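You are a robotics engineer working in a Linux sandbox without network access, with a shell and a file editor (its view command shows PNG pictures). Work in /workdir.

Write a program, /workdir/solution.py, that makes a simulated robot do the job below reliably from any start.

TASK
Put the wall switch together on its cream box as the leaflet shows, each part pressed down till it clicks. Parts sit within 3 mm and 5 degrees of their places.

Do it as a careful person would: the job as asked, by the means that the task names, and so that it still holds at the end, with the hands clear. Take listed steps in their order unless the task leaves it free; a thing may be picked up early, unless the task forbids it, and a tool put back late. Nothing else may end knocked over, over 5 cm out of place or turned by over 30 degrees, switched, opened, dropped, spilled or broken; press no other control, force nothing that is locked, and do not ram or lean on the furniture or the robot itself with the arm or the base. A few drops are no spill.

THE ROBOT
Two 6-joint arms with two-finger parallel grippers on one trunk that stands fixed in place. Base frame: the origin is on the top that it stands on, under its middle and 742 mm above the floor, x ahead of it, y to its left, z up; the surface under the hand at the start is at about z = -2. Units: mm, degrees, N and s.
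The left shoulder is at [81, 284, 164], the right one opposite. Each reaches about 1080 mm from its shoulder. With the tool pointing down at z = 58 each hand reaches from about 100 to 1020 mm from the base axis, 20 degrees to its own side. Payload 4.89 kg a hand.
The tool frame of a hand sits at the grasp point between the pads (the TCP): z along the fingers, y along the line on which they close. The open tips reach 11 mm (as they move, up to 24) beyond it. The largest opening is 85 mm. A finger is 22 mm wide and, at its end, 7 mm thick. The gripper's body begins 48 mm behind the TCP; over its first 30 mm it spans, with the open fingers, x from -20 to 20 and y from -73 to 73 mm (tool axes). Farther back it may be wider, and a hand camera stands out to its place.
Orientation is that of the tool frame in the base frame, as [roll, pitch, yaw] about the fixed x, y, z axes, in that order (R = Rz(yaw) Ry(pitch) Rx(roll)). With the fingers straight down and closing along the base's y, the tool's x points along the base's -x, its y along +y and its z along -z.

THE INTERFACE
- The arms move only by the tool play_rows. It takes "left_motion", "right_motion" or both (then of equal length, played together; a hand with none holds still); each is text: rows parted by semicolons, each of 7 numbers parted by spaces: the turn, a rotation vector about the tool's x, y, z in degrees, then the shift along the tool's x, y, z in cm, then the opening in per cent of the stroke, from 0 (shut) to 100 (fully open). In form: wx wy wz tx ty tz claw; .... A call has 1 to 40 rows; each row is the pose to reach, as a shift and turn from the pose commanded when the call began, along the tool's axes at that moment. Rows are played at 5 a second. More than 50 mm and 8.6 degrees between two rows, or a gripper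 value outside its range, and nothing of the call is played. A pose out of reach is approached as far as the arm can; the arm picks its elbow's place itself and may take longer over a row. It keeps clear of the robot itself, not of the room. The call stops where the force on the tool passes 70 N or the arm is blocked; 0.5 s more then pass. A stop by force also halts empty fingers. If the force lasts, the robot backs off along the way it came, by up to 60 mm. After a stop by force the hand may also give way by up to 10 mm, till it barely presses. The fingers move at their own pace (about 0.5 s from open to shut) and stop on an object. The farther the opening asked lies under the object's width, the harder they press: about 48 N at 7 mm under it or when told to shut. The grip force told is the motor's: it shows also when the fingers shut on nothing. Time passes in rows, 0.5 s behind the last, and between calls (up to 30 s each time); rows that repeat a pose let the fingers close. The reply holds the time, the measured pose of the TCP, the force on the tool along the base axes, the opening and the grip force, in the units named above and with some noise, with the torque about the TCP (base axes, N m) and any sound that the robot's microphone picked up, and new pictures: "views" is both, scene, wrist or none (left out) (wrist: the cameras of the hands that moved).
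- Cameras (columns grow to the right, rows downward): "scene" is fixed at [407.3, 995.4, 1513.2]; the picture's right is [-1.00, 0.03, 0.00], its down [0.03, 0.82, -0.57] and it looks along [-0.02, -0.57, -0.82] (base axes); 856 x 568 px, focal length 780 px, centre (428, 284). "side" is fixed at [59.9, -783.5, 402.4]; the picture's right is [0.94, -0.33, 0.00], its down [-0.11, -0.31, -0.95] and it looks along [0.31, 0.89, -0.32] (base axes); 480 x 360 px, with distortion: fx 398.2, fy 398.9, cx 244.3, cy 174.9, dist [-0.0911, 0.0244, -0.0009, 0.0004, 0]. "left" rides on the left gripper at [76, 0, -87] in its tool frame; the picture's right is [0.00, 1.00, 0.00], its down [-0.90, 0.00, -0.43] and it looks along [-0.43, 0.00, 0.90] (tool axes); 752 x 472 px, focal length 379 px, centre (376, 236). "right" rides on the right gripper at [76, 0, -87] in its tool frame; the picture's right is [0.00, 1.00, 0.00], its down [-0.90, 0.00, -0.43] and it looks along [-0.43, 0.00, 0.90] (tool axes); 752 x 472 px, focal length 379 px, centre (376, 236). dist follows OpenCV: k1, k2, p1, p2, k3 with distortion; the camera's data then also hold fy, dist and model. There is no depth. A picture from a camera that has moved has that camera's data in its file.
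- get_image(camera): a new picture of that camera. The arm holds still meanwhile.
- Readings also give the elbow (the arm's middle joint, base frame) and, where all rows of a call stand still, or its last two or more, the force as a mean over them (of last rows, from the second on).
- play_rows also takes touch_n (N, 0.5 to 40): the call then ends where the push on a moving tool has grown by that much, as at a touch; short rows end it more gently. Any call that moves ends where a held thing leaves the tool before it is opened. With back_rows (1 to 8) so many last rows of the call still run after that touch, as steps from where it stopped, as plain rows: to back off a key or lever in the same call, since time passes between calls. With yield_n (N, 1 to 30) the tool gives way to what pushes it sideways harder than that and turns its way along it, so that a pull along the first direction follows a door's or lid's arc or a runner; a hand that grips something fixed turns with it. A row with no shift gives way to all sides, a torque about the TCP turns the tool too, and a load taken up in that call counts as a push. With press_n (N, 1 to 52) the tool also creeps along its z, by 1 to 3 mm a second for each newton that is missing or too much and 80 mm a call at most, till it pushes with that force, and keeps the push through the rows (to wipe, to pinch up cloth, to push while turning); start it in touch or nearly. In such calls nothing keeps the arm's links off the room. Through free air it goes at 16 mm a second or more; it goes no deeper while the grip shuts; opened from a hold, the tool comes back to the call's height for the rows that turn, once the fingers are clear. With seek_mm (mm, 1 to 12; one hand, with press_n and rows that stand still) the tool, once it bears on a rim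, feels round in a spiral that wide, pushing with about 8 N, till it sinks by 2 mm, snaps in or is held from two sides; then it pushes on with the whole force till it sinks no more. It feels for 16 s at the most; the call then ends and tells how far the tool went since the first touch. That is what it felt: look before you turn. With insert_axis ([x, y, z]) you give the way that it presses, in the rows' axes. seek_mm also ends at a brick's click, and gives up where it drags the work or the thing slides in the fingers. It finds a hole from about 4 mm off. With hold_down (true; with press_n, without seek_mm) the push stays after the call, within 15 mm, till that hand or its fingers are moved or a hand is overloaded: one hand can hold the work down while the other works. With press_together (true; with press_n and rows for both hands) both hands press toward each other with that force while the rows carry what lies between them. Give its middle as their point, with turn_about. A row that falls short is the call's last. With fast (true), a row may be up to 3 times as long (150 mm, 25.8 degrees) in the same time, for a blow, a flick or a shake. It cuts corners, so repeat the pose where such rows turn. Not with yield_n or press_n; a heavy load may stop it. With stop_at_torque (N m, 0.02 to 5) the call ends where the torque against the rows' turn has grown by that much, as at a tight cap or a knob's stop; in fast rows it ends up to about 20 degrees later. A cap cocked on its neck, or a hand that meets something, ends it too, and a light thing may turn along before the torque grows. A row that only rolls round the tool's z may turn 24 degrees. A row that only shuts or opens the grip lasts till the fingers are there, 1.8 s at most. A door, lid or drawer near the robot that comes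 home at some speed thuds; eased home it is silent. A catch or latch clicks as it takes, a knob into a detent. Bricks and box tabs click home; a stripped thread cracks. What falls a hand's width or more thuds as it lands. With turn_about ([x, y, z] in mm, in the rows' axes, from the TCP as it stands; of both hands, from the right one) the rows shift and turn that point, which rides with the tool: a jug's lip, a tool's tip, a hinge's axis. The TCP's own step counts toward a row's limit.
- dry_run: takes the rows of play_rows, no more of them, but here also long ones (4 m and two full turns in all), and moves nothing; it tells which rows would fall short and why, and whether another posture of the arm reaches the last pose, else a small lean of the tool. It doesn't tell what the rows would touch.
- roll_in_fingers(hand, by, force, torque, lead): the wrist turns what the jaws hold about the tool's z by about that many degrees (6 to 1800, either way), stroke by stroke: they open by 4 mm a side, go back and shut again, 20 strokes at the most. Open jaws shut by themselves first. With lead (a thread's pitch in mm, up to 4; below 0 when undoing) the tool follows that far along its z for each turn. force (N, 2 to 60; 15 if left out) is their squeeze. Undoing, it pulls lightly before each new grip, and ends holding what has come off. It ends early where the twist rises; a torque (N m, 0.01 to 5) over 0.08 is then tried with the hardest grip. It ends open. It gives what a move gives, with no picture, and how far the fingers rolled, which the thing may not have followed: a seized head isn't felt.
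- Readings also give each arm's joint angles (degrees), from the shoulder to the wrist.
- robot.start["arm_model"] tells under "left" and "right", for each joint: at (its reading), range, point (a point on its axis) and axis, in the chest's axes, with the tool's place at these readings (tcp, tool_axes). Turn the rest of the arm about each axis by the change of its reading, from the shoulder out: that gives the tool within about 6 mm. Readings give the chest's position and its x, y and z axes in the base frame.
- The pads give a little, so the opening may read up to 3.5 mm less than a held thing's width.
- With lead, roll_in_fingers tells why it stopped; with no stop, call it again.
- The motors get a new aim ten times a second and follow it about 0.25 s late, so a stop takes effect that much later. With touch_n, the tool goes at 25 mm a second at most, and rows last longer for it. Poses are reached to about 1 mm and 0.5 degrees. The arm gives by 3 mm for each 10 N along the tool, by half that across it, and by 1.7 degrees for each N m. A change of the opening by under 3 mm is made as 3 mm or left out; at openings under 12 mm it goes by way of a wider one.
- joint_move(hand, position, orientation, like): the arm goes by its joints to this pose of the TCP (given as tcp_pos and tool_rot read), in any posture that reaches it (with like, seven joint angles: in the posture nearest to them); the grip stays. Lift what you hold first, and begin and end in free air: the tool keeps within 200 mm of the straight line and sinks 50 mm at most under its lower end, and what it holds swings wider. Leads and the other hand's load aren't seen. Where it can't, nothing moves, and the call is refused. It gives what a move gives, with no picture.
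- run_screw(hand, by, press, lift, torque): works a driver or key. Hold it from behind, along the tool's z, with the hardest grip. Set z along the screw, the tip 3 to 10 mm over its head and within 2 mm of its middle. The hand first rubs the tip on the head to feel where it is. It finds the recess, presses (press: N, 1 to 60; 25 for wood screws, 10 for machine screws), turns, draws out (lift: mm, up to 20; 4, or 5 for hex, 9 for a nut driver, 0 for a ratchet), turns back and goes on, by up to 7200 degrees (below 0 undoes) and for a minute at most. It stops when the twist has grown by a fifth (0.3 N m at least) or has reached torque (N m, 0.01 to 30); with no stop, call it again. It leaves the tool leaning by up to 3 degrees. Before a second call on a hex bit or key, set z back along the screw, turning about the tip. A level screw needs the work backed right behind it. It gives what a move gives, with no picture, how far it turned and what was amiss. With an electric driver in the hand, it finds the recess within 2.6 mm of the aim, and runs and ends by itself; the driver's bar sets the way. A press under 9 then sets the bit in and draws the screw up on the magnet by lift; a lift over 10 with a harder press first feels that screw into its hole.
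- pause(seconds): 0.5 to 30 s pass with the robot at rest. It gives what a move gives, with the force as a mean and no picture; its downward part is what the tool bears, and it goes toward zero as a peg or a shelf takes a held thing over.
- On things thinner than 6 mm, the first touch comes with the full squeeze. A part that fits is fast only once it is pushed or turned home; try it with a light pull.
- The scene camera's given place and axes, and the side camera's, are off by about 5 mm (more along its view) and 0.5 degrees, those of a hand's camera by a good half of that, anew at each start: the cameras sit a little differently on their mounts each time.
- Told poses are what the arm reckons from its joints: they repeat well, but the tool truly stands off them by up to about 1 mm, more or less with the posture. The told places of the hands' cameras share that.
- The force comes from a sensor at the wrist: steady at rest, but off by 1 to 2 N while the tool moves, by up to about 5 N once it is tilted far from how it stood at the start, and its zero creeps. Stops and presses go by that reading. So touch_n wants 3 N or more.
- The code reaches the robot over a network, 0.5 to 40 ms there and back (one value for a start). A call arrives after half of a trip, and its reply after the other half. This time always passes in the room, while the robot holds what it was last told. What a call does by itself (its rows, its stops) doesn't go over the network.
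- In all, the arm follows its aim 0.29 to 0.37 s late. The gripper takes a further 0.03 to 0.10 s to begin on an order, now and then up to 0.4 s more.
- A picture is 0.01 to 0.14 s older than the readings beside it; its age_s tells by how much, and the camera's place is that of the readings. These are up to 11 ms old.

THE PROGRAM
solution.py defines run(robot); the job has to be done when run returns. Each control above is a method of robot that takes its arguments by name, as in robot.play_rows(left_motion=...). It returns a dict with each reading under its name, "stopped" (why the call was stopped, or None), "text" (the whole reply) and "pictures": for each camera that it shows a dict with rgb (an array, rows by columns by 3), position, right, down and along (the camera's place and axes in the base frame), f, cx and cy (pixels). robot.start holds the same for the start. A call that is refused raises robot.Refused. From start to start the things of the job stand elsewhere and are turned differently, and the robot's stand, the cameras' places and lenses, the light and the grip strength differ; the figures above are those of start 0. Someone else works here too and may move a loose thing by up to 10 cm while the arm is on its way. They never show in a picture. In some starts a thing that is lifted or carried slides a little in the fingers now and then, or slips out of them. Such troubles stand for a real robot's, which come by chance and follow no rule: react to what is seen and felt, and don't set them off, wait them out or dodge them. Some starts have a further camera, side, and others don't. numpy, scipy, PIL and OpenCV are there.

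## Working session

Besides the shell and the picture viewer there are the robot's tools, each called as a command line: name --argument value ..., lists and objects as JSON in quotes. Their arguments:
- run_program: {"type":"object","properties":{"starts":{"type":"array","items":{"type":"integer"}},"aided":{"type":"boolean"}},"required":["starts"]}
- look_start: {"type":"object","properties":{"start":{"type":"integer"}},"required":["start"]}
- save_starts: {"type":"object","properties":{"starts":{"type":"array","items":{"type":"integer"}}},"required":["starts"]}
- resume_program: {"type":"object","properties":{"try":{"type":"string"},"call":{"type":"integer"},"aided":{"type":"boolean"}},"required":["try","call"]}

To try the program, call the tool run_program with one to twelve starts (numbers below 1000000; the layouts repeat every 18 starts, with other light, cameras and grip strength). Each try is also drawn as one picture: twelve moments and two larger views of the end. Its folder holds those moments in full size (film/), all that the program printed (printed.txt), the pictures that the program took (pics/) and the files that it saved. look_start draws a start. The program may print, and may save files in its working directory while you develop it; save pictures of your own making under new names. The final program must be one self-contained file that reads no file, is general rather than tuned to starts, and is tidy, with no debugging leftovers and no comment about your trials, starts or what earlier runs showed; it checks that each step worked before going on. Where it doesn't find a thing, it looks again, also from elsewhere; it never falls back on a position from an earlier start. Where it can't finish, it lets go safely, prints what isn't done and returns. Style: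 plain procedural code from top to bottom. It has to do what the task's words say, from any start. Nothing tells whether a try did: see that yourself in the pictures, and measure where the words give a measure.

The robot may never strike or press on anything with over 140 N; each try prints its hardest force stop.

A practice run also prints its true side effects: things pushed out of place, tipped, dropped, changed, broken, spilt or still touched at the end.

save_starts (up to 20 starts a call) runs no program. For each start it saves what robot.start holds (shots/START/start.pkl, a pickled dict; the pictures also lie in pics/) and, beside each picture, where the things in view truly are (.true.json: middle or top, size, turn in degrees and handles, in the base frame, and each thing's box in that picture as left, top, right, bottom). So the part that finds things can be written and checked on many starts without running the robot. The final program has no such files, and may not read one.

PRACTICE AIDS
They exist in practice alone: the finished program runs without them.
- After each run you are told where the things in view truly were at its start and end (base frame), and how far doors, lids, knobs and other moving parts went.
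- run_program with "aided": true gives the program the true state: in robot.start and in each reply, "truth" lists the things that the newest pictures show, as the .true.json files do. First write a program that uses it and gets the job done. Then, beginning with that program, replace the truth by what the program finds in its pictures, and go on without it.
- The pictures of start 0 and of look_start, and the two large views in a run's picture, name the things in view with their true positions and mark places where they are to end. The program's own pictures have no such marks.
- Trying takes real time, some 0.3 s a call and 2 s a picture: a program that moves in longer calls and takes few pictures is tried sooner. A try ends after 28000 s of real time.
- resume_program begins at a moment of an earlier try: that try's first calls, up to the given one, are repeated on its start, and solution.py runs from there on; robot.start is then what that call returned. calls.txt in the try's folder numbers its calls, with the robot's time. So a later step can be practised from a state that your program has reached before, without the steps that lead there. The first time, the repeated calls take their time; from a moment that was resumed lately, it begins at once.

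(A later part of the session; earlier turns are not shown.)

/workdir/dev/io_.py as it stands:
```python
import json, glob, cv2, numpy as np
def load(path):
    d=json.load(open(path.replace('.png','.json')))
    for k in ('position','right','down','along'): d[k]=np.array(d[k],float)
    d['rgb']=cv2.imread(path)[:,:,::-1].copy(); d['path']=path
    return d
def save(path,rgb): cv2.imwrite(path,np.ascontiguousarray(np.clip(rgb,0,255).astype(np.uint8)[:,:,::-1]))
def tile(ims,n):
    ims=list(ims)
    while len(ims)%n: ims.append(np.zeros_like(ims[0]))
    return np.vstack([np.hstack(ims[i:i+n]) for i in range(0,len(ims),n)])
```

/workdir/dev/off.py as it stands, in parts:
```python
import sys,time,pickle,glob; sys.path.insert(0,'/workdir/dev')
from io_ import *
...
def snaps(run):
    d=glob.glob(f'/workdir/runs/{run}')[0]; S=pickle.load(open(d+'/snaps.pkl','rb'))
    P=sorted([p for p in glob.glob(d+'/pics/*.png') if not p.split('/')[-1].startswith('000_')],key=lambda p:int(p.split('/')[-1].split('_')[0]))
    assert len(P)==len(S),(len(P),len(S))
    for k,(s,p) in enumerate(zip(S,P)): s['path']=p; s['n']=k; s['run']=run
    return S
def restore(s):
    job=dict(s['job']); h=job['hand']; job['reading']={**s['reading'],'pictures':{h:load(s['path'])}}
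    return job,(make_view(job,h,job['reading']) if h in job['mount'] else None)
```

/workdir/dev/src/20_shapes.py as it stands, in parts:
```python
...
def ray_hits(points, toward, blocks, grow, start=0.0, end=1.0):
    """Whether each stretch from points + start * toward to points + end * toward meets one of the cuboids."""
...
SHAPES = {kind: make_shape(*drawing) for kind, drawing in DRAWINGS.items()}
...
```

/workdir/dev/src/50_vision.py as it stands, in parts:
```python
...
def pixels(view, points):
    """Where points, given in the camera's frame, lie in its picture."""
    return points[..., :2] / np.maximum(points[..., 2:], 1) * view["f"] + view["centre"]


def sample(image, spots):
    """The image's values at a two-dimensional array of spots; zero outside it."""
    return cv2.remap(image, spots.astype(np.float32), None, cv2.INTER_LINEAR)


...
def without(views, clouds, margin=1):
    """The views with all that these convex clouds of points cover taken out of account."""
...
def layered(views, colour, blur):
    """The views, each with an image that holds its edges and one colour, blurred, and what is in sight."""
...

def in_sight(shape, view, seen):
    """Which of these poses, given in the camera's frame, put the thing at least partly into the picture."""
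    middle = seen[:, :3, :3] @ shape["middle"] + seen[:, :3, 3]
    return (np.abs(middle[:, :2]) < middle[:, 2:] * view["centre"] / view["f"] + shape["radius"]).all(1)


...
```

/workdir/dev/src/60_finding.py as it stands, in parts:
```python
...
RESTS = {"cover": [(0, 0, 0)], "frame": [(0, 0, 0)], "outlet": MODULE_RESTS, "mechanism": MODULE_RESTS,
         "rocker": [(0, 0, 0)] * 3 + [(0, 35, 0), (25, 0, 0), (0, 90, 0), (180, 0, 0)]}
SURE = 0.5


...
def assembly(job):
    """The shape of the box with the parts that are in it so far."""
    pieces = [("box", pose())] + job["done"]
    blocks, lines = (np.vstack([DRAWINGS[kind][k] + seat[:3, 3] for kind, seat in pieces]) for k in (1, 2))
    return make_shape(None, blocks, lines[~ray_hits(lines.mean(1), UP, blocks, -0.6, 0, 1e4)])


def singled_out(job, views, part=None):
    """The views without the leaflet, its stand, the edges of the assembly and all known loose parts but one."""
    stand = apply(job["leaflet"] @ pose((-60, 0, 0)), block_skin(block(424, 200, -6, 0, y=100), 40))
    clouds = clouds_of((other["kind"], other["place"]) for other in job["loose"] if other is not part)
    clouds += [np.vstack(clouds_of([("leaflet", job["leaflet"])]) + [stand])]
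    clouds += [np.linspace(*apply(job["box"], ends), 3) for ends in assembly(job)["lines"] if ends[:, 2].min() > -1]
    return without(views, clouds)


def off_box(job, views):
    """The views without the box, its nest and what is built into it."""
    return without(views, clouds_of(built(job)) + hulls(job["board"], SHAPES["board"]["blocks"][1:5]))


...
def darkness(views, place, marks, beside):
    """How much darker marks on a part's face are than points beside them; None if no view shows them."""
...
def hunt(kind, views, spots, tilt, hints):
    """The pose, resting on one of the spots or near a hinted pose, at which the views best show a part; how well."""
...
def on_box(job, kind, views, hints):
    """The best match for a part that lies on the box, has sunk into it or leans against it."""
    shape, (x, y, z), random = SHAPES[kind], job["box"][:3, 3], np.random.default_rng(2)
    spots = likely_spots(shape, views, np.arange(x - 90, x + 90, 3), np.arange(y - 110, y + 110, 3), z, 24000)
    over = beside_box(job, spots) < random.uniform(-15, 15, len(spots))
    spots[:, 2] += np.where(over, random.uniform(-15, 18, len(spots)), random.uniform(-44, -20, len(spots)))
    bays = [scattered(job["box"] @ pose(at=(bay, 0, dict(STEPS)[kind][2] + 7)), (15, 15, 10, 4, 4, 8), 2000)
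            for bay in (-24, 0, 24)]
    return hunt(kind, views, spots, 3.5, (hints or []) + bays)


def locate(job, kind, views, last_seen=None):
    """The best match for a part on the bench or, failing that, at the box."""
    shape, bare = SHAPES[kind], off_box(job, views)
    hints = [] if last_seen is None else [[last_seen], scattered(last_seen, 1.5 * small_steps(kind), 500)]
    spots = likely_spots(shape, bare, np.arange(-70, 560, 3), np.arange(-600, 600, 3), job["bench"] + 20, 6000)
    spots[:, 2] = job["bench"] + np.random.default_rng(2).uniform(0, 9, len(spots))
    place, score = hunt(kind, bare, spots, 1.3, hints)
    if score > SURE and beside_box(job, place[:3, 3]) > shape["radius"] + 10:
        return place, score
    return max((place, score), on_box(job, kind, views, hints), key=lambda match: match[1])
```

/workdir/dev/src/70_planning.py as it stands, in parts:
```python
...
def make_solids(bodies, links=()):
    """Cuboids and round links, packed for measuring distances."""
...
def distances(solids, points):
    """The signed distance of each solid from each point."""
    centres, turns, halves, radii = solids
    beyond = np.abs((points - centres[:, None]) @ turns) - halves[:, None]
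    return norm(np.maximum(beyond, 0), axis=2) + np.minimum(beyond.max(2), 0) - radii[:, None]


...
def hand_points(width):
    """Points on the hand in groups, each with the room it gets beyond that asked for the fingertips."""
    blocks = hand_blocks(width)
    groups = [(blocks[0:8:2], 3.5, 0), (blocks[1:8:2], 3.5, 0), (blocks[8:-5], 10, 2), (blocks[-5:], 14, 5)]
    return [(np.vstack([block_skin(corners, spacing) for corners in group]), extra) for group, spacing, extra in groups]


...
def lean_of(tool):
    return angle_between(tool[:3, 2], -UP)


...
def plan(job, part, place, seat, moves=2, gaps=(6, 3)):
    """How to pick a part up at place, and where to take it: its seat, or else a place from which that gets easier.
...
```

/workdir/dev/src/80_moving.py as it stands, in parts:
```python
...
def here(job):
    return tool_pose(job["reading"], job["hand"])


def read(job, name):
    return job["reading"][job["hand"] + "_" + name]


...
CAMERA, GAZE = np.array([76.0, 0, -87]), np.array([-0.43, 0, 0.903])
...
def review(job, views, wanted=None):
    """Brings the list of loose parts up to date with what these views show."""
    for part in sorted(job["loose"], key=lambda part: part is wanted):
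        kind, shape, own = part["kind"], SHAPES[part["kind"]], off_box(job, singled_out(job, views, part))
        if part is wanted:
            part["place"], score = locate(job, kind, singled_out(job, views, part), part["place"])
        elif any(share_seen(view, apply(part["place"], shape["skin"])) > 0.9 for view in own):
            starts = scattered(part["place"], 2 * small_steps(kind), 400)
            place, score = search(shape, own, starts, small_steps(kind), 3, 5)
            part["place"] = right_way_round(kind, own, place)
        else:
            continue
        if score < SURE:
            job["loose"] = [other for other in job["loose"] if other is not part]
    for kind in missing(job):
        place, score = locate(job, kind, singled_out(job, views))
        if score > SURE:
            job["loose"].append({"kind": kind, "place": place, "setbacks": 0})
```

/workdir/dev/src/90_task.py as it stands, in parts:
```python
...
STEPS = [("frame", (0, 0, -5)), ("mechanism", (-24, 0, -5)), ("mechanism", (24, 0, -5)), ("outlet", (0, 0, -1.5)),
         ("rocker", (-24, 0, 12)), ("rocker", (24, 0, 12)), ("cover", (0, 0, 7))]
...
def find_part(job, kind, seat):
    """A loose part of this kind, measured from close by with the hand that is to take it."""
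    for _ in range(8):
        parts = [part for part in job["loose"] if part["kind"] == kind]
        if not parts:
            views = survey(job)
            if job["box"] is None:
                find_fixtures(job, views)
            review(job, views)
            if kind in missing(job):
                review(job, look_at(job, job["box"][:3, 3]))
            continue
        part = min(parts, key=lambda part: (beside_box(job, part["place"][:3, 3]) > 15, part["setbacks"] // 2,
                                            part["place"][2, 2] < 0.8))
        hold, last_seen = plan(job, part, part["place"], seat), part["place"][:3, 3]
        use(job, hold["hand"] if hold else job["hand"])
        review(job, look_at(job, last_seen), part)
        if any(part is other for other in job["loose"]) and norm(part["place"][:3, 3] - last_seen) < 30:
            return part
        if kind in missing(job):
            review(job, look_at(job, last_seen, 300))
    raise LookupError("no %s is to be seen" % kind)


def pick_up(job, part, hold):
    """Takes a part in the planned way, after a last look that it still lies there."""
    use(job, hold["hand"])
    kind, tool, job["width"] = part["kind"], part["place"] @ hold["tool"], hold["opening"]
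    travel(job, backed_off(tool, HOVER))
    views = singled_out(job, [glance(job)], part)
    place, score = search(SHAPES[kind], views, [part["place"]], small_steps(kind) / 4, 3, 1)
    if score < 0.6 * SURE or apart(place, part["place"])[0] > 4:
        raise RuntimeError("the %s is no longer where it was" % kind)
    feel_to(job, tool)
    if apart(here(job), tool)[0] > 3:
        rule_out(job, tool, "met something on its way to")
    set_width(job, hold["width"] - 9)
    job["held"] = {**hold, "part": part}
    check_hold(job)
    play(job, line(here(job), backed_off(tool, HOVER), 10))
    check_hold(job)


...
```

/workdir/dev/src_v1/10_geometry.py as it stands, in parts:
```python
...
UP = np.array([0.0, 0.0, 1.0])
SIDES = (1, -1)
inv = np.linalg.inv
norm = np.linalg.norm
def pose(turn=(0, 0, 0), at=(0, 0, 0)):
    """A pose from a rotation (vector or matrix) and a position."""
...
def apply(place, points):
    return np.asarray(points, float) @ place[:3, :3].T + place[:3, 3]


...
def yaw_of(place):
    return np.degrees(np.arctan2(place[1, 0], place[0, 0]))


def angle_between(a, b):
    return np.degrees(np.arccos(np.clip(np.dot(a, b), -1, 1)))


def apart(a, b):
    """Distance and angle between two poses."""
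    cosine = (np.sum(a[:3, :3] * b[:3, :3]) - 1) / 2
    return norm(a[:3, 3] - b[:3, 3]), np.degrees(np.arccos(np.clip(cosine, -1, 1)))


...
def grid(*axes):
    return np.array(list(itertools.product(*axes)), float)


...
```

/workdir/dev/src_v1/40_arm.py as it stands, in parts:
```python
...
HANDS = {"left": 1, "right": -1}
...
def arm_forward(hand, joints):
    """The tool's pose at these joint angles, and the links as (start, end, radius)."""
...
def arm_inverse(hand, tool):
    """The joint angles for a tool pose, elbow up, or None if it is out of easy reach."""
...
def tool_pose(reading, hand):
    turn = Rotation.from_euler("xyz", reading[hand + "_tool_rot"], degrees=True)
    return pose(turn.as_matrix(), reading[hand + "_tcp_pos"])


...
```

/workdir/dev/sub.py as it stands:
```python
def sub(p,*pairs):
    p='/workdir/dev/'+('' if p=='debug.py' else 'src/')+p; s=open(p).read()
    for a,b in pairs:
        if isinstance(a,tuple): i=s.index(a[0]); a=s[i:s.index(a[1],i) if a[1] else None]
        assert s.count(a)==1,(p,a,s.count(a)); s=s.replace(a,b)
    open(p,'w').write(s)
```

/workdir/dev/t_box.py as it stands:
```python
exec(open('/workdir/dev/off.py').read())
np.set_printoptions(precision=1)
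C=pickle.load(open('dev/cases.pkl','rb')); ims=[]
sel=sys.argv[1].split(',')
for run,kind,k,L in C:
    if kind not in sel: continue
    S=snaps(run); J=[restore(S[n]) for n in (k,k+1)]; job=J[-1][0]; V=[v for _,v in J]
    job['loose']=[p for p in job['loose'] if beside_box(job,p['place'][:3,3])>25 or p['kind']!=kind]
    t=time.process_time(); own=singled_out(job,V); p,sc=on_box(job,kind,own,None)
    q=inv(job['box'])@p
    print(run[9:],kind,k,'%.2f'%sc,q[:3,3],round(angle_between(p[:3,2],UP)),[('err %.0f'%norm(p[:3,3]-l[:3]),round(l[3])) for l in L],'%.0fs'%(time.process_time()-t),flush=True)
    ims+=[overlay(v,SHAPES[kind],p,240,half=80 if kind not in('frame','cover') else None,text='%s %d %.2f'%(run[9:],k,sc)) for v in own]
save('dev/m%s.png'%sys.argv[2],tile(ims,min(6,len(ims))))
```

View /workdir/dev/m1.png

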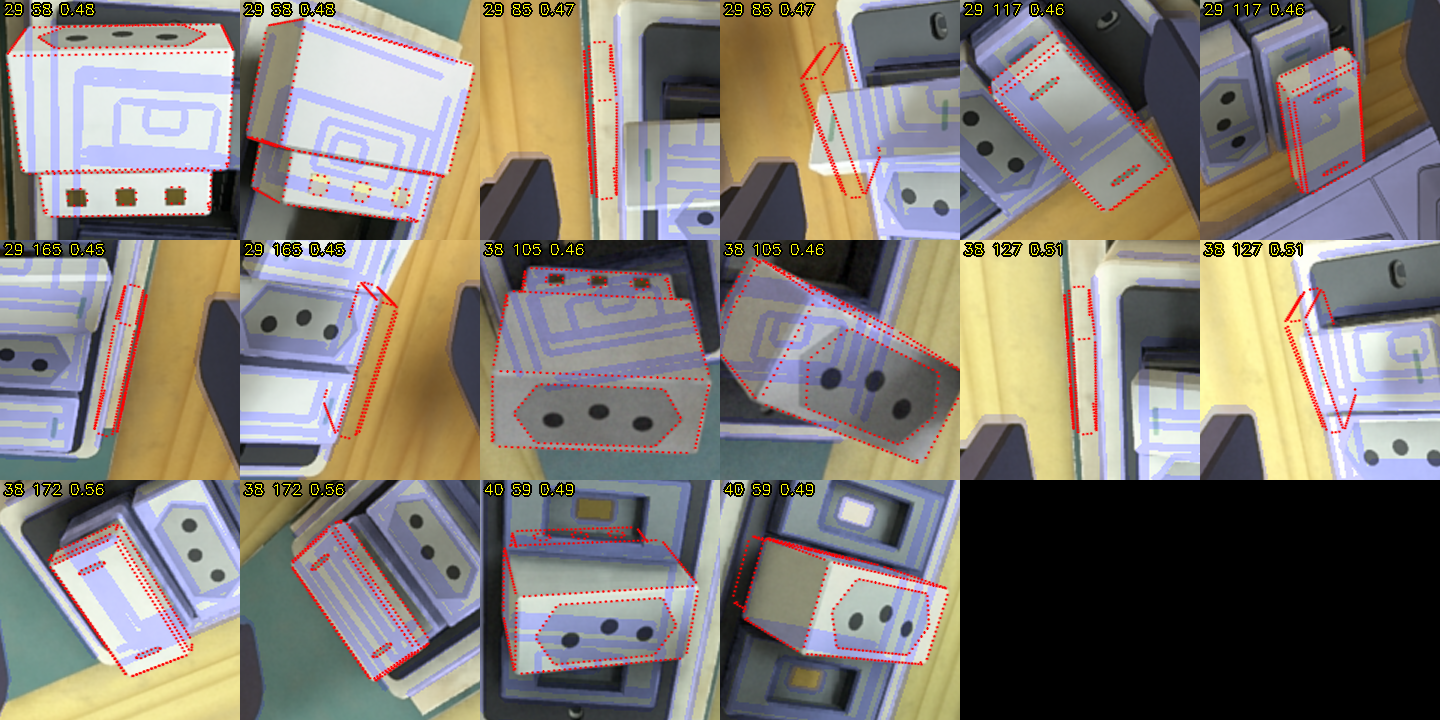

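```bash
cd /workdir && python3 - <<'E'
exec(open('dev/sub.py').read())
sub('50_vision.py',('def in_sight(','''def unexplained(views, shape, place):
    """The views without the edges of a known thing, as far as they show them: what lies on that thing stays in."""
    result = []
    for view in layered(views, None, 1.5):
        seen, step = inv(view["place"]) @ place, shape["edges"][:, 1] * (0.5 + shape["radius"] / 200)
        pieces = pixels(view, apply(seen, np.stack([shape["edges"][:, 0] + s * step for s in SIDES], axis=1)))
        twice = 2 * np.arctan2(*(pieces[:, 1] - pieces[:, 0]).T[::-1])
        values = sample(view["layers"], pieces.mean(1)[None])[0]
        found = values[:, 0] * np.cos(twice) + values[:, 1] * np.sin(twice)
        pieces = np.rint(pieces[np.minimum(found, np.convolve(found, [0.2] * 5, "same")) > 0.35]).astype(np.int32)
        band = int(np.clip(5 * view["f"] / -inv(seen)[2, 3], -14, -5))
        result.append({**view, "free": cv2.polylines(view["free"].copy(), list(pieces), False, 0, 2),
                       "colourless": cv2.polylines(view["colourless"].copy(), list(pieces), False, 0, -band)})
    return result


def in_sight('''))
sub('60_finding.py',(('    clouds += [np.linspace(*apply(job["box"], ends)','def off_box'),'''    return unexplained(unexplained(without(views, clouds), assembly(job), job["box"]), SHAPES["board"], job["board"])


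'''))
E
grep -n "def off_box" -B8 dev/src/60_finding.py | tail -12
export OMP_NUM_THREADS=1 OPENBLAS_NUM_THREADS=1; (python3 dev/t_box.py rocker,outlet 1 > /tmp/a.txt 2>&1 &  python3 dev/t_box.py mechanism 2 > /tmp/b.txt 2>&1; wait); cat /tmp/a.txt /tmp/b.txt | tail -30
```

```text
44-def singled_out(job, views, part=None):
45-    """The views without the leaflet, its stand, the edges of the assembly and all known loose parts but one."""
46-    stand = apply(job["leaflet"] @ pose((-60, 0, 0)), block_skin(block(424, 200, -6, 0, y=100), 40))
47-    clouds = clouds_of((other["kind"], other["place"]) for other in job["loose"] if other is not part)
48-    clouds += [np.vstack(clouds_of([("leaflet", job["leaflet"])]) + [stand])]
49-    return unexplained(unexplained(without(views, clouds), assembly(job), job["box"]), SHAPES["board"], job["board"])
50-
51-
52:def off_box(job, views):
29 outlet 58 0.55 [30. 10. 21.] 89 [('err 1', 90)] 5s
29 rocker 85 0.63 [-19.1  -8.8  18.2] 40 [('err 1', 36)] 4s
29 rocker 117 0.66 [-24.3   3.5  26.8] 1 [('err 3', 1)] 4s
29 rocker 165 0.63 [22.7 -1.6 17.2] 15 [('err 1', 14)] 4s
38 outlet 105 0.52 [-18.2   4.5  30.6] 0 [('err 2', 0)] 4s
38 rocker 127 0.58 [-22.4  -0.7  18.4] 11 [('err 1', 10)] 4s
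38 rocker 172 0.67 [-25.   -0.4  25.7] 3 [('err 1', 2)] 4s
40 outlet 59 0.49 [-0.1 -0.5  5.9] 14 [('err 1', 15)] 4s
29 mechanism 19 0.67 [-114.    -2.1  -23.2] 90 [] 5s
29 mechanism 39 0.50 [-111.8   12.2  -12.1] 175 [] 4s
36 mechanism 42 0.42 [-24.3  -0.2   2. ] 16 [('err 1', 15)] 4s
36 mechanism 137 0.37 [-23.   -1.3  -5.1] 3 [('err 1', 0)] 4s
37 mechanism 25 0.58 [-100.5   11.6  -24.5] 89 [] 4s
37 mechanism 43 0.45 [-0.7  1.4  1.7] 15 [('err 1', 15)] 4s
38 mechanism 20 0.63 [-17.3   1.9  14.7] 86 [('err 1', 87)] 4s
38 mechanism 70 0.50 [ 4.5 -2.8 11.5] 35 [('err 1', 36)] 4s
38 mechanism 89 0.25 [-22.7  -2.   -6. ] 5 [] 3s
39 mechanism 22 0.42 [-44.5  89.2 -23.1] 4 [] 4s
39 mechanism 44 0.35 [-38.    3.1  14.9] 93 [] 4s
40 mechanism 22 0.34 [-82.7  79.9 -18. ] 130 [] 3s
40 mechanism 41 0.36 [-21.1  -2.1  -4.2] 9 [] 4s
```

View /workdir/dev/m1.png

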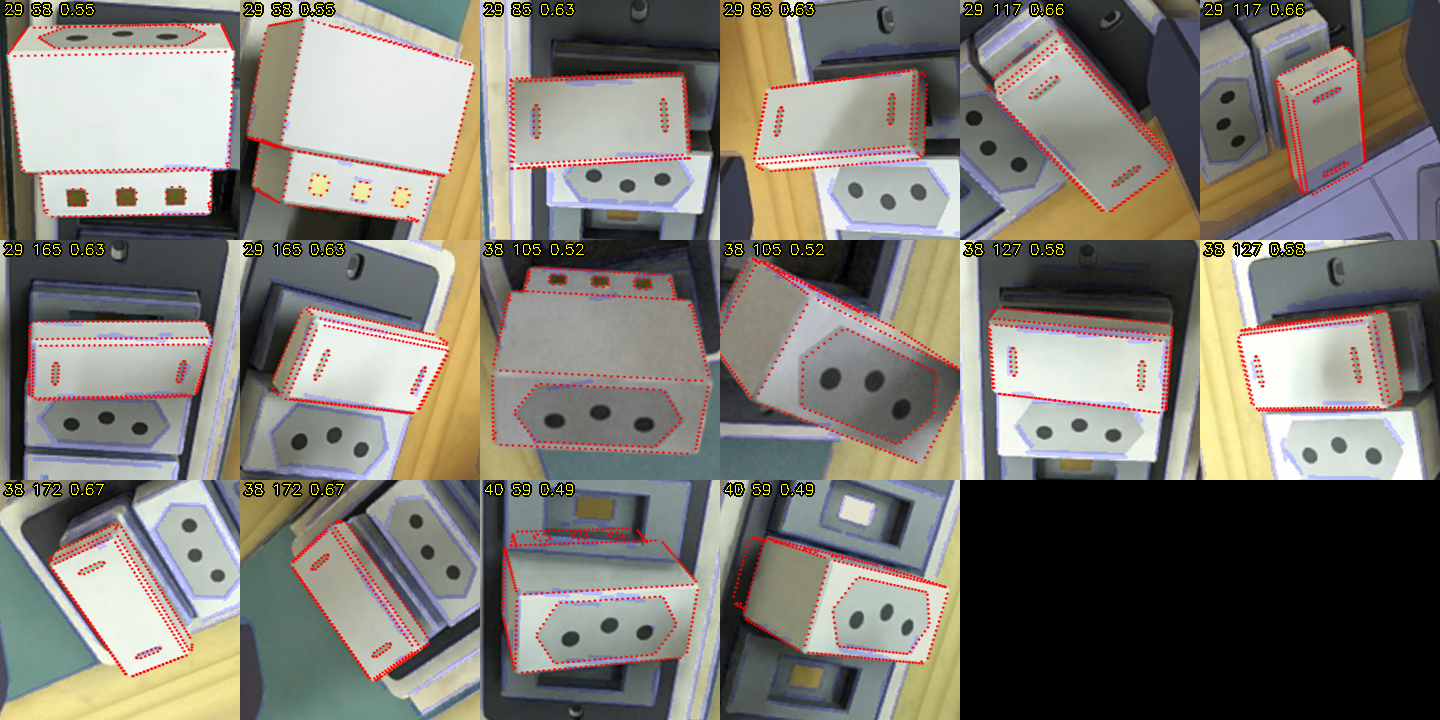

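```bash
cd /workdir && python3 - <<'E'
exec(open('dev/sub.py').read())
sub('60_finding.py',('''    return hunt(kind, views, spots, 3.5, (hints or []) + bays)
''','''    place, score = hunt(kind, views, spots, 3.5, hints + bays)
    own = inv(job["box"]) @ place
    inside = apply(own, shape["samples"][slice(*shape["splits"][1:])])
    if ray_hits(inside, UP, assembly(job)["blocks"], 0, 0, 0.1).mean() > 0.35:
        return place, 0.0
    half_hidden = (np.abs(own[:3, 3]) < (36, 8, 9)).all()
    return place, score + 0.14 * half_hidden
'''),('np.arange(-70, 560, 3)','np.arange(-50, 560, 3)'))
sub('50_vision.py',('''        band = int(np.clip(5 * view["f"] / -inv(seen)[2, 3], -14, -5))
''','''        band = int(5 * view["f"] / max(inv(seen)[2, 3], 130))
'''),('False, 0, -band)','False, 0, band)'))
E
sed -i 's/on_box(job,kind,own,None)/on_box(job,kind,own,[])/' dev/t_box.py
cat > dev/t_ph.py <<'E'
exec(open('/workdir/dev/off.py').read())
np.set_printoptions(precision=0)
# phantom scores: all true loose parts known & masked, look for the current kind in each close look
import random; random.seed(int(sys.argv[2])); R=[]
for d in sorted(glob.glob('runs/'+sys.argv[1])):
    if not os.path.isdir(d) or d.endswith('29'): continue
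    run=d.split('/')[-1]; S=snaps(run); k=0; P=[]
    while k<len(S)-1:
        a,b=S[k],S[k+1]
        if a['where'][-1:]==['look_at'] and b['where']==a['where'] and a['job']['loose'] and len(a['job']['done'])<7: P.append(k); k+=1
        k+=1
    for k in random.sample(P,6):
        J=[restore(S[n]) for n in (k,k+1)]; job=dict(S[k+2]['job']); V=[v for _,v in J]; kind=STEPS[len(job['done'])][0]
        p,sc=locate(job,kind,singled_out(job,V))
        part=min([q for q in job['loose'] if q['kind']==kind],key=lambda q:norm(q['place'][:3,3]-apply(here(J[0][0]),CAMERA+185*GAZE)),default=None)
        p2,s2=locate(job,kind,singled_out(job,V,part),part['place']) if part else (p,0)
        R.append((kind,sc,s2))
        if sc>0.44 or s2<0.58 or (part and apart(p2,part['place'])[0]>1): print(run[9:],k,kind,'phantom %.2f'%sc,apply(inv(job['box']),p[:3,3]),round(angle_between(p[:3,2],UP)),'true %.2f'%s2,part and round(apart(p2,part['place'])[0],1),flush=True)
for kind in RESTS:
    a=np.array([r[1:] for r in R if r[0]==kind])
    if len(a): print(kind,len(a),'phantom med %.2f max %.2f true min %.2f med %.2f'%(np.median(a[:,0]),a[:,0].max(),a[:,1].min(),np.median(a[:,1])))
E
sed -i 's/^import sys,time,pickle,glob;/import sys,os,time,pickle,glob;/' dev/off.py
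export OMP_NUM_THREADS=1 OPENBLAS_NUM_THREADS=1; (python3 dev/t_box.py frame,outlet,rocker 1 > /tmp/a.txt 2>&1 &  python3 dev/t_box.py mechanism 2 > /tmp/b.txt 2>&1; wait); cat /tmp/a.txt /tmp/b.txt | cut -c1-70 | tail -40
(python3 dev/t_ph.py '017_start2*' 1 > /tmp/a.txt 2>&1 &  python3 dev/t_ph.py '017_start3*' 2 > /tmp/b.txt 2>&1; wait); cat /tmp/a.txt /tmp/b.txt
```

```text
29 frame 4 0.17 [ -0.9   5.8 -17.4] 19 [] 4s
29 frame 9 0.81 [-13.2   3.5   8.4] 1 [('err 1', 0)] 4s
29 outlet 58 0.55 [30. 10. 21.] 89 [('err 1', 90)] 6s
29 rocker 85 0.63 [-19.1  -8.8  18.2] 40 [('err 1', 36)] 5s
29 rocker 117 0.66 [-24.3   3.5  26.8] 1 [('err 3', 1)] 6s
29 rocker 165 0.63 [22.7 -1.6 17.2] 15 [('err 1', 14)] 5s
36 frame 4 0.24 [-25.4  80.2 -17.5] 29 [] 3s
36 frame 9 0.37 [-64.9  39.7  -8.4] 38 [('err 7', 38)] 3s
37 frame 4 0.27 [4.1 2.  2.9] 19 [] 5s
37 frame 9 0.62 [-22.2   8.6   8.4] 0 [('err 1', 0)] 4s
38 frame 4 0.29 [21.   0.9  0.6] 8 [] 4s
38 frame 9 0.76 [-0.2 -0.3 -2.9] 1 [('err 1', 0)] 4s
38 outlet 105 0.52 [-18.2   4.5  30.6] 0 [('err 2', 0)] 6s
38 rocker 127 0.58 [-22.4  -0.7  18.4] 11 [('err 1', 10)] 6s
38 rocker 172 0.67 [-25.   -0.4  25.7] 3 [('err 1', 2)] 6s
39 frame 4 0.32 [-1.   1.6 -5.7] 25 [] 5s
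39 frame 9 0.69 [-52.5   5.5   8.3] 0 [('err 1', 0)] 4s
40 frame 4 0.36 [-0.5  1.5  1.8] 26 [] 4s
40 frame 9 0.61 [-31.4  13.1   9. ] 0 [('err 1', 0)] 4s
40 outlet 59 0.63 [-0.1 -0.5  5.9] 14 [('err 1', 15)] 6s
29 frame 4 0.32 [ 0.2  1.2 -0.5] 28 [] 4s
29 frame 9 0.60 [ 4.4 13.4  6. ] 13 [('err 1', 13)] 4s
29 mechanism 19 0.67 [-114.    -2.1  -23.2] 90 [] 4s
29 mechanism 39 0.50 [-111.8   12.2  -12.1] 175 [] 5s
36 mechanism 42 0.56 [-24.3  -0.2   2. ] 16 [('err 1', 15)] 4s
36 mechanism 137 0.51 [-23.   -1.3  -5.1] 3 [('err 1', 0)] 4s
37 mechanism 25 0.58 [-100.5   11.6  -24.5] 89 [] 5s
37 mechanism 43 0.59 [-0.7  1.4  1.7] 15 [('err 1', 15)] 5s
38 mechanism 20 0.63 [-17.3   1.9  14.7] 86 [('err 1', 87)] 4s
38 mechanism 70 0.50 [ 4.5 -2.8 11.5] 35 [('err 1', 36)] 4s
38 mechanism 89 0.00 [-22.7  -2.   -6. ] 5 [] 5s
39 mechanism 22 0.42 [-44.5  89.2 -23.1] 4 [] 5s
39 mechanism 44 0.35 [-38.    3.1  14.9] 93 [] 5s
40 mechanism 22 0.34 [-82.7  79.9 -18. ] 130 [] 4s
40 mechanism 41 0.00 [-21.1  -2.1  -4.2] 9 [] 5s
21 14 mechanism phantom 0.24 [-92.  12.  -7.] 122 true 0.56 0.0
21 19 mechanism phantom 0.39 [ -62. -279.  -10.] 151 true 0.61 1.7
23 35 rocker phantom 0.46 [ 66.  19. -26.] 48 true 0.76 0.0
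24 22 mechanism phantom 0.45 [-235. -288.  -19.] 117 true 0.62 0.0
26 16 mechanism phantom 0.33 [-78.   8.  -4.] 120 true 0.53 0.1
26 14 mechanism phantom 0.30 [-84. -15.  -8.] 25 true 0.51 0.0
26 6 frame phantom 0.44 [-71. -18.  -7.] 28 true 0.60 0.0
28 6 frame phantom 0.49 [22.  2. -4.] 25 true 0.68 0.0
cover 4 phantom med 0.18 max 0.23 true min 0.69 med 0.73
frame 5 phantom med 0.13 max 0.49 true min 0.60 med 0.71
outlet 4 phantom med 0.19 max 0.37 true min 0.67 med 0.74
mechanism 12 phantom med 0.30 max 0.45 true min 0.51 med 0.66
rocker 5 phantom med 0.33 max 0.46 true min 0.72 med 0.76
32 14 mechanism phantom 0.14 [575.   7. -23.] 96 true 0.55 0.0
32 22 mechanism phantom 0.11 [-92.  10. -14.] 81 true 0.57 0.0
34 38 rocker phantom 0.49 [-64.  26. -18.] 154 true 0.79 0.7
cover 1 phantom med 0.18 max 0.18 true min 0.82 med 0.82
frame 3 phantom med 0.18 max 0.19 true min 0.69 med 0.71
outlet 5 phantom med 0.19 max 0.36 true min 0.69 med 0.71
mechanism 8 phantom med 0.20 max 0.41 true min 0.55 med 0.64
rocker 7 phantom med 0.36 max 0.49 true min 0.69 med 0.77
```

```bash
cd /workdir
python3 - <<'E'
exec(open('dev/sub.py').read())
sub('60_finding.py',('SURE = 0.5\n','''# The match from which on a part counts as seen.
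SURE = {"cover": 0.5, "frame": 0.5, "outlet": 0.5, "mechanism": 0.47, "rocker": 0.55}
'''))
sub('80_moving.py',('if score < SURE:','if score < SURE[kind] - job["lenience"]:'),('if score > SURE:','if score > SURE[kind] - job["lenience"]:'))
sub('60_finding.py',('if score > SURE and','if score > SURE[kind] and'))
sub('90_task.py',('''    for _ in range(8):
        parts =''','''    for attempt in range(8):
        job["lenience"] = 0.025 * attempt
        parts ='''),('score < 0.6 * SURE or','score < 0.5 * SURE[kind] or'))
E
cat >> dev/t_box.py <<'E'
E
python3 - <<'E'
s=open('/workdir/dev/t_box.py').read()
s=s.replace("    if kind not in sel: continue","    if kind not in sel or (len(sys.argv)>3 and not L): continue")
s=s.replace("    ims+=","""    if len(sys.argv)>3:
        part={'kind':kind,'place':p,'setbacks':0}; job['loose'].append(part); job['refused']={h:[] for h in HANDS}; seat=pose(at=STEPS[len(job['done'])][1]); OUT.append((run,k,{**job,'reading':{a:b for a,b in job['reading'].items() if a!='pictures'}},seat))
    ims+=""").replace("ims=[]","ims=[]; OUT=[]")
s+="if OUT: pickle.dump(OUT,open('dev/onbox%s.pkl'%sys.argv[2],'wb'))\n"
open('/workdir/dev/t_box.py','w').write(s)
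E
cat > dev/t_boxplan.py <<'E'
exec(open('/workdir/dev/off.py').read())
np.set_printoptions(precision=0)
for run,k,job,seat in pickle.load(open('dev/onbox%s.pkl'%sys.argv[1],'rb')):
    part=job['loose'][-1]; t=time.process_time(); h=plan(job,part,part['place'],seat)
    print(run[9:],k,part['kind'],apply(inv(job['box']),part['place'][:3,3]),round(angle_between(part['place'][:3,2],UP)),h and (round(h['width']),round(lean_of(part['place']@h['tool'])),round(h['flaw']),'via' if 'via' in h else 'final'),'%.0fs'%(time.process_time()-t))
E
export OMP_NUM_THREADS=1 OPENBLAS_NUM_THREADS=1; (python3 dev/t_box.py frame,outlet 1 p > /dev/null 2>&1 && python3 dev/t_boxplan.py 1 > /tmp/a.txt 2>&1 &  python3 dev/t_box.py mechanism,rocker 2 p > /dev/null 2>&1; python3 dev/t_boxplan.py 2 > /tmp/b.txt 2>&1; wait); cat /tmp/a.txt /tmp/b.txt
```

```text
29 9 frame [-13.   4.   8.] 1 (25, 1, 22, 'final') 0s
29 58 outlet [30. 10. 21.] 89 (45, 49, 13, 'via') 1s
36 9 frame [-65.  40.  -8.] 38 (25, 38, 22, 'final') 0s
37 9 frame [-22.   9.   8.] 0 (25, 0, 22, 'final') 0s
38 9 frame [-0. -0. -3.] 1 (25, 1, 22, 'final') 0s
38 105 outlet [-18.   4.  31.] 0 (45, 0, 17, 'final') 0s
39 9 frame [-52.   6.   8.] 0 (25, 0, 22, 'final') 0s
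40 9 frame [-31.  13.   9.] 0 (25, 0, 22, 'final') 0s
40 59 outlet [-0. -0.  6.] 14 (45, 14, 17, 'final') 0s
29 9 frame [ 4. 13.  6.] 13 (25, 13, 22, 'final') 0s
29 85 rocker [-19.  -9.  18.] 40 (45, 40, 71, 'final') 0s
29 117 rocker [-24.   4.  27.] 1 (45, 1, 29, 'final') 0s
29 165 rocker [23. -2. 17.] 15 (45, 15, 55, 'final') 0s
36 42 mechanism [-24.  -0.   2.] 16 (22, 6, 42, 'via') 1s
36 137 mechanism [-23.  -1.  -5.] 3 (22, 8, 81, 'via') 1s
37 43 mechanism [-1.  1.  2.] 15 (22, 5, 63, 'via') 1s
38 20 mechanism [-17.   2.  15.] 86 (45, 46, 13, 'via') 0s
38 70 mechanism [ 4. -3. 11.] 35 (45, 35, 25, 'final') 0s
38 127 rocker [-22.  -1.  18.] 11 (45, 11, 55, 'final') 0s
38 172 rocker [-25.  -0.  26.] 3 (45, 3, 29, 'final') 0s
```

```bash
cd /workdir && cat > dev/t_dark.py <<'E'
exec(open('/workdir/dev/off.py').read())
for d in sorted(glob.glob('runs/01[78]_start*')):
    if not os.path.isdir(d): continue
    run=d.split('/')[-1]; S=snaps(run); out=[]
    for k,s in enumerate(S[:-1]):
        h=s['job']['held']
        if s['where'][-1:]==['line_up'] and h and h['part']['kind']=='outlet' and S[k+1]['where'][-1:]==['line_up'] and len(out)<3:
            job,v=restore(s); p=here(job)@inv(S[k+1]['job']['held']['tool']); m=grid((1.9,2.5),(-.6,.6),[19.5])
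            out.append(darkness([v],p,m,m*(-1,1,1)))
    print(run,[None if o is None else round(float(o),2) for o in out])
E
python3 dev/t_dark.py; grep -h "PRESS.*shut" runs/017_start*/log.txt | sort | uniq -c | sort -k3,3 | head -30
```

```text
017_start21 [0.88]
017_start23 [1.1]
017_start24 [0.95]
017_start26 [1.07]
017_start28 [1.12]
017_start29 []
017_start30 [1.1]
017_start31 [0.88]
017_start32 [1.09]
017_start34 [1.12]
018_start29 [0.88]
018_start36 []
018_start37 []
018_start38 [-1.21]
018_start39 []
018_start40 []
      1 PRESS cover shut 56 proud -3.5 clicks 7
      1 PRESS cover shut 56 proud -3.7 clicks 7
      1 PRESS cover shut 56 proud -3.8 clicks 7
      2 PRESS cover shut 56 proud -3.0 clicks 7
      3 PRESS cover shut 56 proud -3.2 clicks 7
      1 PRESS frame shut 56 proud -0.7 clicks 1
      1 PRESS frame shut 56 proud -1.9 clicks 1
      2 PRESS frame shut 56 proud -1.0 clicks 1
      1 PRESS mechanism shut 56 proud -1.0 clicks 3
      1 PRESS mechanism shut 56 proud -1.1 clicks 2
      1 PRESS mechanism shut 56 proud -1.1 clicks 3
      1 PRESS mechanism shut 56 proud -1.2 clicks 2
      1 PRESS mechanism shut 56 proud -1.2 clicks 3
      1 PRESS mechanism shut 56 proud -1.4 clicks 3
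      1 PRESS mechanism shut 56 proud -1.5 clicks 2
      1 PRESS mechanism shut 56 proud -1.6 clicks 2
      1 PRESS mechanism shut 56 proud -1.7 clicks 2
      1 PRESS mechanism shut 56 proud -1.9 clicks 3
      2 PRESS mechanism shut 56 proud -1.4 clicks 2
      2 PRESS mechanism shut 56 proud -1.5 clicks 3
      1 PRESS outlet shut 56 proud -1.1 clicks 4
      1 PRESS outlet shut 56 proud -1.2 clicks 4
      1 PRESS outlet shut 56 proud -1.5 clicks 4
      1 PRESS outlet shut 56 proud -1.8 clicks 4
      1 PRESS rocker shut 56 proud -1.1 clicks 5
      1 PRESS rocker shut 56 proud 0.5 clicks 5
```

```bash
cd /workdir && grep -h "search \['line_up'\] other" runs/017_start*/log.txt | awk '{print $4}' | sort -n | awk '{a[NR]=$1} END{print a[1],a[2],a[5],a[int(NR/10)],a[int(NR/2)],a[NR],NR}'; grep -h "search \['pick_up'\]" runs/017_start*/log.txt | awk '{print $4,$3}' | sort -n | head -8 | tr '\n' ';'; echo; grep -h "search \['measure_hold'\]" runs/017_start*/log.txt | awk '{print $4,$3}' | paste - - - - | awk '{m=$1; if($3>m)m=$3; if($5>m)m=$5; if($7>m)m=$7; print m,$2}' | sort -n | head -8 | tr '\n' ';'; echo; cat runs/018_start29/printed.txt | uniq -c | head -40
```

```text
0.42 0.44 0.47 0.49 0.60 0.74 126
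0.45 mechanism;0.50 mechanism;0.50 outlet;0.51 frame;0.51 mechanism;0.51 mechanism;0.51 mechanism;0.52 mechanism;
0.37 mechanism;0.39 mechanism;0.39 mechanism;0.40 mechanism;0.40 mechanism;0.41 mechanism;0.41 mechanism;0.41 mechanism;
      1 Trying again: the frame is not in the fingers
      1 The frame clicked into place.
      1 Trying again: the mechanism is not in the fingers
      1 The mechanism clicked into place.
      1 Trying again: the mechanism is not in the fingers
      1 The mechanism clicked into place.
      1 Trying again: the outlet is not in the fingers
      1 The outlet clicked into place.
      1 Trying again: the rocker is not in the fingers
      1 Trying again: the rocker doesn't go into its place
      1 The rocker clicked into place.
      1 Trying again: the rocker is no longer where it was
      7 Trying again: there is no way to take hold of the rocker
      1 Trying again: the rocker is not in the fingers
      6 Trying again: there is no way to take hold of the rocker
      1 Giving up: too many setbacks with the rocker. Not put in: rocker, cover.
      1 VERDICT 5/7 in place, clicks 5
      1 clock 1687 real 2448 cpu 680 calls 640 pics 185
```

```bash
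cd /workdir && cat > dev/bumps.py <<'E'
import sys,re,glob,numpy as np
for f in sorted(glob.glob('runs/%s/log.txt'%sys.argv[1])):
    n=0
    for l in open(f):
        m=re.match(r'\s+([\d.]+) (\S*) ([lr]) \[(.*?)\] \[(.*?)\] \[(.*?)\] (\S+) (\S+) ?(.*)',l)
        if m and ('travel' in m[2] or 'let_go' in m[2].split('/')[-1] or m[2].endswith('pick_up')):
            F=np.array(m[6].split(),float)
            if np.linalg.norm(F)>7 or (m[9].strip() and 'left the tool' not in m[9]):
                n+=1
                if n<=int(sys.argv[2]): print(f.split('/')[1],l.strip()[:190])
E
python3 dev/bumps.py '018_start*' 4; python3 dev/bumps.py '017_start*' 4; ls runs/018_start29 runs/018_start29/film
```

```text
runs/018_start29:
calls.txt
film
film.png
log.txt
pics
printed.txt
snaps.pkl
solution.py

runs/018_start29/film:
00_0s.png
01_52s.png
02_116s.png
03_162s.png
04_266s.png
05_368s.png
06_572s.png
07_801s.png
08_1009s.png
09_1187s.png
10_1477s.png
11_1687s.pngTraceback (most recent call last):
  File "/workdir/dev/bumps.py", line 7, in <module>
    F=np.array(m[6].split(),float)
ValueError: could not convert string to float: '0.1,'
Traceback (most recent call last):
  File "/workdir/dev/bumps.py", line 7, in <module>
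    F=np.array(m[6].split(),float)
ValueError: could not convert string to float: '-0.3,'
```

```bash
cd /workdir && sed -i "s/m\[6\].split()/m[6].replace(',',' ').split()/" dev/bumps.py && python3 dev/bumps.py '018_start*' 3; python3 dev/bumps.py '017_start*' 3; python3 - <<'E'
import pickle
S=pickle.load(open('runs/018_start29/snaps.pkl','rb')); last=None
for k,s in enumerate(S):
    for o in s['reading'].get('truth',[]):
        if 'leaflet' in o['name']:
            c=(tuple(o['centre']),o['yaw'])
            if c!=last: print(k,s['reading']['clock'],s['where'],c)
            last=c
E
```

```text
017_start23 494.5 look_at/travel l [216.3, 24.6, 117.1] [-180.0, 0.0, -89.7] [-1.1, 0.9, 0.8] 84.7 0.0 thud
0 10.8 ['find_part', 'survey'] ((452.0, -42.0, 127.0), -90.0)
36 350.9 ['find_part', 'look_at'] ((454.0, -45.0, 127.0), -91.0)
```

```bash
cd /workdir && python3 - <<'E'
import pickle
S=pickle.load(open('runs/018_start29/snaps.pkl','rb')); last=None
print([(k,s['reading']['clock']) for k,s in enumerate(S[:38]) if any('leaflet' in o['name'] for o in s['reading'].get('truth',[]))])
E
awk '/PIC 33$/,/PIC 36$/' runs/018_start29/log.txt | grep -v "^search" | cut -c1-170 | head -50; grep -B12 -A3 thud runs/017_start23/log.txt | cut -c1-170
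```

```text
[(0, 10.8), (1, 13.0), (2, 19.9), (3, 22.1), (4, 31.9), (5, 34.0), (6, 46.3), (7, 48.3), (8, 53.5), (9, 70.3), (10, 72.5), (11, 84.3), (12, 86.5), (13, 97.7), (14, 106.4), (15, 109.6), (16, 143.0), (17, 144.9), (18, 152.6), (19, 172.0), (20, 173.8), (21, 182.1), (22, 184.1), (23, 201.6), (24, 203.4), (25, 210.7), (26, 212.6), (27, 225.2), (28, 250.8), (29, 252.6), (30, 262.0), (31, 272.5), (32, 275.4), (33, 313.2), (34, 315.2), (35, 325.4), (36, 350.9), (37, 353.0)]
    PIC 33
     315.2 look_at/travel r [253.3, 119.3, 87.0] [-157.6, -11.5, -122.3] [0.4, -0.3, 0.7] 84.7 0.1  
    PIC 34
PLAN mechanism [273.3  93.2  13.4] y9.5 t90.8 ('right', 45.0, 57, 31, 26, '[-18.5   0.    6.3]', '[210.  225.   18.1] y-140.0 t0.0') (0.5s)
     325.4 pick_up/travel r [267.7, 96.7, 86.7] [178.7, 30.7, 131.8] [0.2, 0.5, 0.7] 56.9 0.0  
    PIC 35
     329.5 pick_up/feel_to r [269.2, 97.3, 32.0] [178.7, 30.8, 132.4] [0.2, -0.2, 0.8] 56.9 0.0  
     331.2 pick_up/set_width r [269.1, 97.3, 32.3] [178.7, 30.8, 132.4] [-0.4, 0.2, 2.0] 45.1 46.1  
     333.1 pick_up r [267.6, 97.2, 86.9] [178.7, 30.7, 132.4] [0.5, -0.4, 0.1] 45.1 45.6  
     338.1 lay_down/travel r [224.8, 237.4, 78.7] [-179.4, -59.8, -141.0] [-2.2, 1.3, 0.6] 45.1 45.9  
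     341.1 lay_down/feel_to r [223.9, 236.9, 30.8] [-179.7, -60.3, -140.2] [-1.6, 1.3, 1.0] 45.1 45.2  
     343.2 lay_down/feel_to r [224.5, 237.3, 23.6] [179.2, -60.2, -139.3] [-2.6, 0.9, 2.4] 45.1 46.5  ose now lies on the row's line, as far along as the tool got
     344.3 lay_down/press r [224.6, 237.3, 23.6] [179.2, -60.2, -139.2] [-2.5, 0.8, 4.3] 45.1 45.3  
     345.4 lay_down/press r [224.6, 237.3, 23.6] [179.3, -60.1, -139.3] [-2.3, 0.9, 1.1] 45.1 45.9  
     347.1 let_go/set_width r [224.6, 237.3, 23.6] [179.3, -60.1, -139.3] [-2.4, 1.0, 1.0] 56.9 0.1  
     348.9 lay_down/let_go r [224.0, 237.0, 78.6] [179.3, -60.1, -139.3] [-2.1, 1.9, 0.5] 56.9 0.1  
PLAN mechanism [210.4 225.4  17.4] y-139.9 t0.4 ('right', 45.0, 57, 0, 25, '[ 0.   0.  29.7]', 'final') (0.1s)
     350.9 look_at/travel r [236.6, 269.1, 79.6] [-179.9, -42.1, -120.1] [-1.1, 0.2, 0.7] 84.7 0.1  
    PIC 36
     477.6 put_in/let_go l [216.3, 27.8, 111.9] [-179.9, -0.3, -89.2] [-1.1, 0.9, -0.4] 83.0 0.0  
     478.7 press_home/travel l [217.4, 28.8, 97.3] [180.0, 0.2, -89.2] [-1.4, 0.9, 0.4] 46.9 0.2  
     482.4 press_home/feel_to l [216.7, 28.5, 72.6] [-180.0, -0.1, -89.7] [-1.1, 1.2, 0.6] 46.9 0.4  ose now lies on the row's line, as far along as the tool got
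     483.5 press_home/press l [216.9, 28.3, 72.4] [-179.9, -0.1, -89.7] [-1.5, 2.1, 7.8] 46.9 1.0  
     484.6 press_home/press l [217.6, 27.5, 72.3] [-180.0, -0.1, -89.7] [-2.0, 3.7, 16.0] 47.6 3.0  
     485.6 press_home/press l [217.4, 27.6, 72.1] [-179.9, -0.2, -89.7] [-1.4, 3.3, 21.1] 47.6 4.6  
     487.4 press_home/press l [217.6, 27.5, 72.2] [-179.8, -0.3, -89.7] [-3.1, 5.4, 30.1] 46.9 11.4  
     488.4 press_home/press l [217.2, 28.2, 71.0] [-179.8, -0.2, -89.7] [-3.5, 7.4, 35.9] 46.9 11.0 snap 
     490.0 press_home/press l [216.9, 27.8, 71.7] [-179.9, 0.0, -89.7] [-0.1, 1.2, 2.0] 44.9 1.5  ng left the tool; the commanded pose is now the measured one
PRESS cover shut 56 proud -3.5 clicks 7
     491.4 put_in/press_home l [215.7, 29.0, 126.1] [-179.9, 0.0, -89.7] [-0.5, 0.6, -1.6] 44.9 1.8  
     493.3 get_clear/feel_to l [216.4, 29.1, 150.3] [-179.9, 0.0, -89.7] [-0.5, 0.9, -1.3] 44.9 2.1  
     494.5 look_at/travel l [216.3, 24.6, 117.1] [-180.0, 0.0, -89.7] [-1.1, 0.9, 0.8] 84.7 0.0 thud 
    PIC 50
     496.3 look_at/travel l [242.4, 48.9, 111.6] [157.5, -11.6, -72.5] [-0.2, 1.1, 0.7] 84.7 0.1  
    PIC 51
```

```bash
cd /workdir
cat > dev/t_leaf.py <<'E'
exec(open('/workdir/dev/off.py').read())
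np.set_printoptions(precision=0)
S=snaps('018_start29'); job=dict(S[35]['job']); job['reading']=S[35]['reading']
print(job['leaflet'][:3,3],yaw_of(job['leaflet']),job['bench'],[o for o in S[35]['reading']['truth'] if 'leaf' in o['name']])
sol=make_solids([(job['leaflet'],SHAPES['leaflet']['blocks'])])
P=lambda p,r: pose(Rotation.from_euler('xyz',r,degrees=True).as_matrix(),p)
def clr(T,w=57):
    q=arm_inverse('right',T); L=arm_forward('right',q)[1]
    return np.array([distances(sol,np.linspace(a,b,20)).min()-r for a,b,r in L]+[min(distances(sol,apply(T,p)).min() for p,_ in hand_points(w))]),q
K=[P([267.7, 96.7, 86.7],[178.7, 30.7, 131.8]),P([269.2, 97.3, 32.0],[178.7, 30.8, 132.4]),P([224.8, 237.4, 78.7],[-179.4, -59.8, -141.0]),P([224.5, 237.3, 23.6],[179.2, -60.2, -139.3]),P([236.6, 269.1, 79.6],[-179.9, -42.1, -120.1])]
for T in K: print(*clr(T))
E
python3 dev/t_leaf.py; grep -n "33[0-9]\.[0-9]" runs/018_start29/calls.txt | cut -c1-200 | head
```

```text
[357. -42.  -1.] -89.78284365242996 -5.907476007852018 [{'name': 'wall switch leaflet', 'centre': [452.0, -42.0, 127.0], 'size': [420.0, 193.0, 265.0], 'yaw': -90.0, 'tilt': 0, 'foot_top_z': [-5.0, 260.0]}]
[277. 311. 410. 406. 192. 183. 252. 159.  82.] [ 66.  26. 100. 113. 118. 117.]
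[277. 311. 410. 385. 165. 155. 224. 131.  54.] [ 66.  31. 102. 121. 119. 116.]
[277. 311. 273. 165.  34.  43. 162. 132.  99.] [59. 71. 22. 34. 74. 10.]
[277. 311. 262. 155.  13.  37. 147. 115.  75.] [59. 73. 26. 40. 74.  9.]
[277. 311. 321. 208. 111. 111. 236. 182. 129.] [64. 67. 23. 48. 87.  3.]
193:193 331.2 s play_rows
194:194 333.1 s play_rows
195:195 333.2 s dry_run
196:196 338.1 s play_rows
660:660 1333.6 s dry_run
661:661 1335.3 s play_rows
662:662 1335.3 s get_image
663:663 1335.5 s dry_run
664:664 1337.8 s play_rows
665:665 1337.8 s get_image
```

```bash
cd /workdir && cat >> dev/t_leaf.py <<'E'
np.set_printoptions(precision=1)
r=S[36]['reading']; print(r['right_joint angles'],r['right_elbow'],arm_inverse('right',tool_pose(r,'right')), arm_forward('right',arm_inverse('right',tool_pose(r,'right')))[1][4])
q=arm_inverse('right',K[3]); a,b,_=arm_forward('right',q)[1][4]; p=np.linspace(a,b,20); print(distances(sol,p)[0], apply(inv(job['leaflet']),p[distances(sol,p)[0].argmin()]))
E
python3 dev/t_leaf.py | tail -3; ls runs/018_start29/pics | head -5; python3 -c "
from PIL import Image
print(Image.open('runs/018_start29/film/05_368s.png').size)"
```

```text
[277. 311. 321. 208. 111. 111. 236. 182. 129.] [64. 67. 23. 48. 87.  3.]
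[63.9, 67.3, 0.0, 22.9, 48.2, 87.5, 3.0] [226.1, -64.9, 328.0] [63.9 67.3 22.9 48.2 87.4  3. ] (array([232.7, -67.9, 327.8]), array([405.2, 284.1, 326.2]), 46)
[218.6 207.7 196.9 186.1 175.3 164.5 153.7 142.9 132.1 121.3 110.5  99.7  88.8  78.   67.3  59.9  59.   64.9  76.1  90.5] [-247.4  250.2   45.6]
000_left.json
000_left.png
000_right.json
000_right.png
000_scene.json
(640, 400)
```

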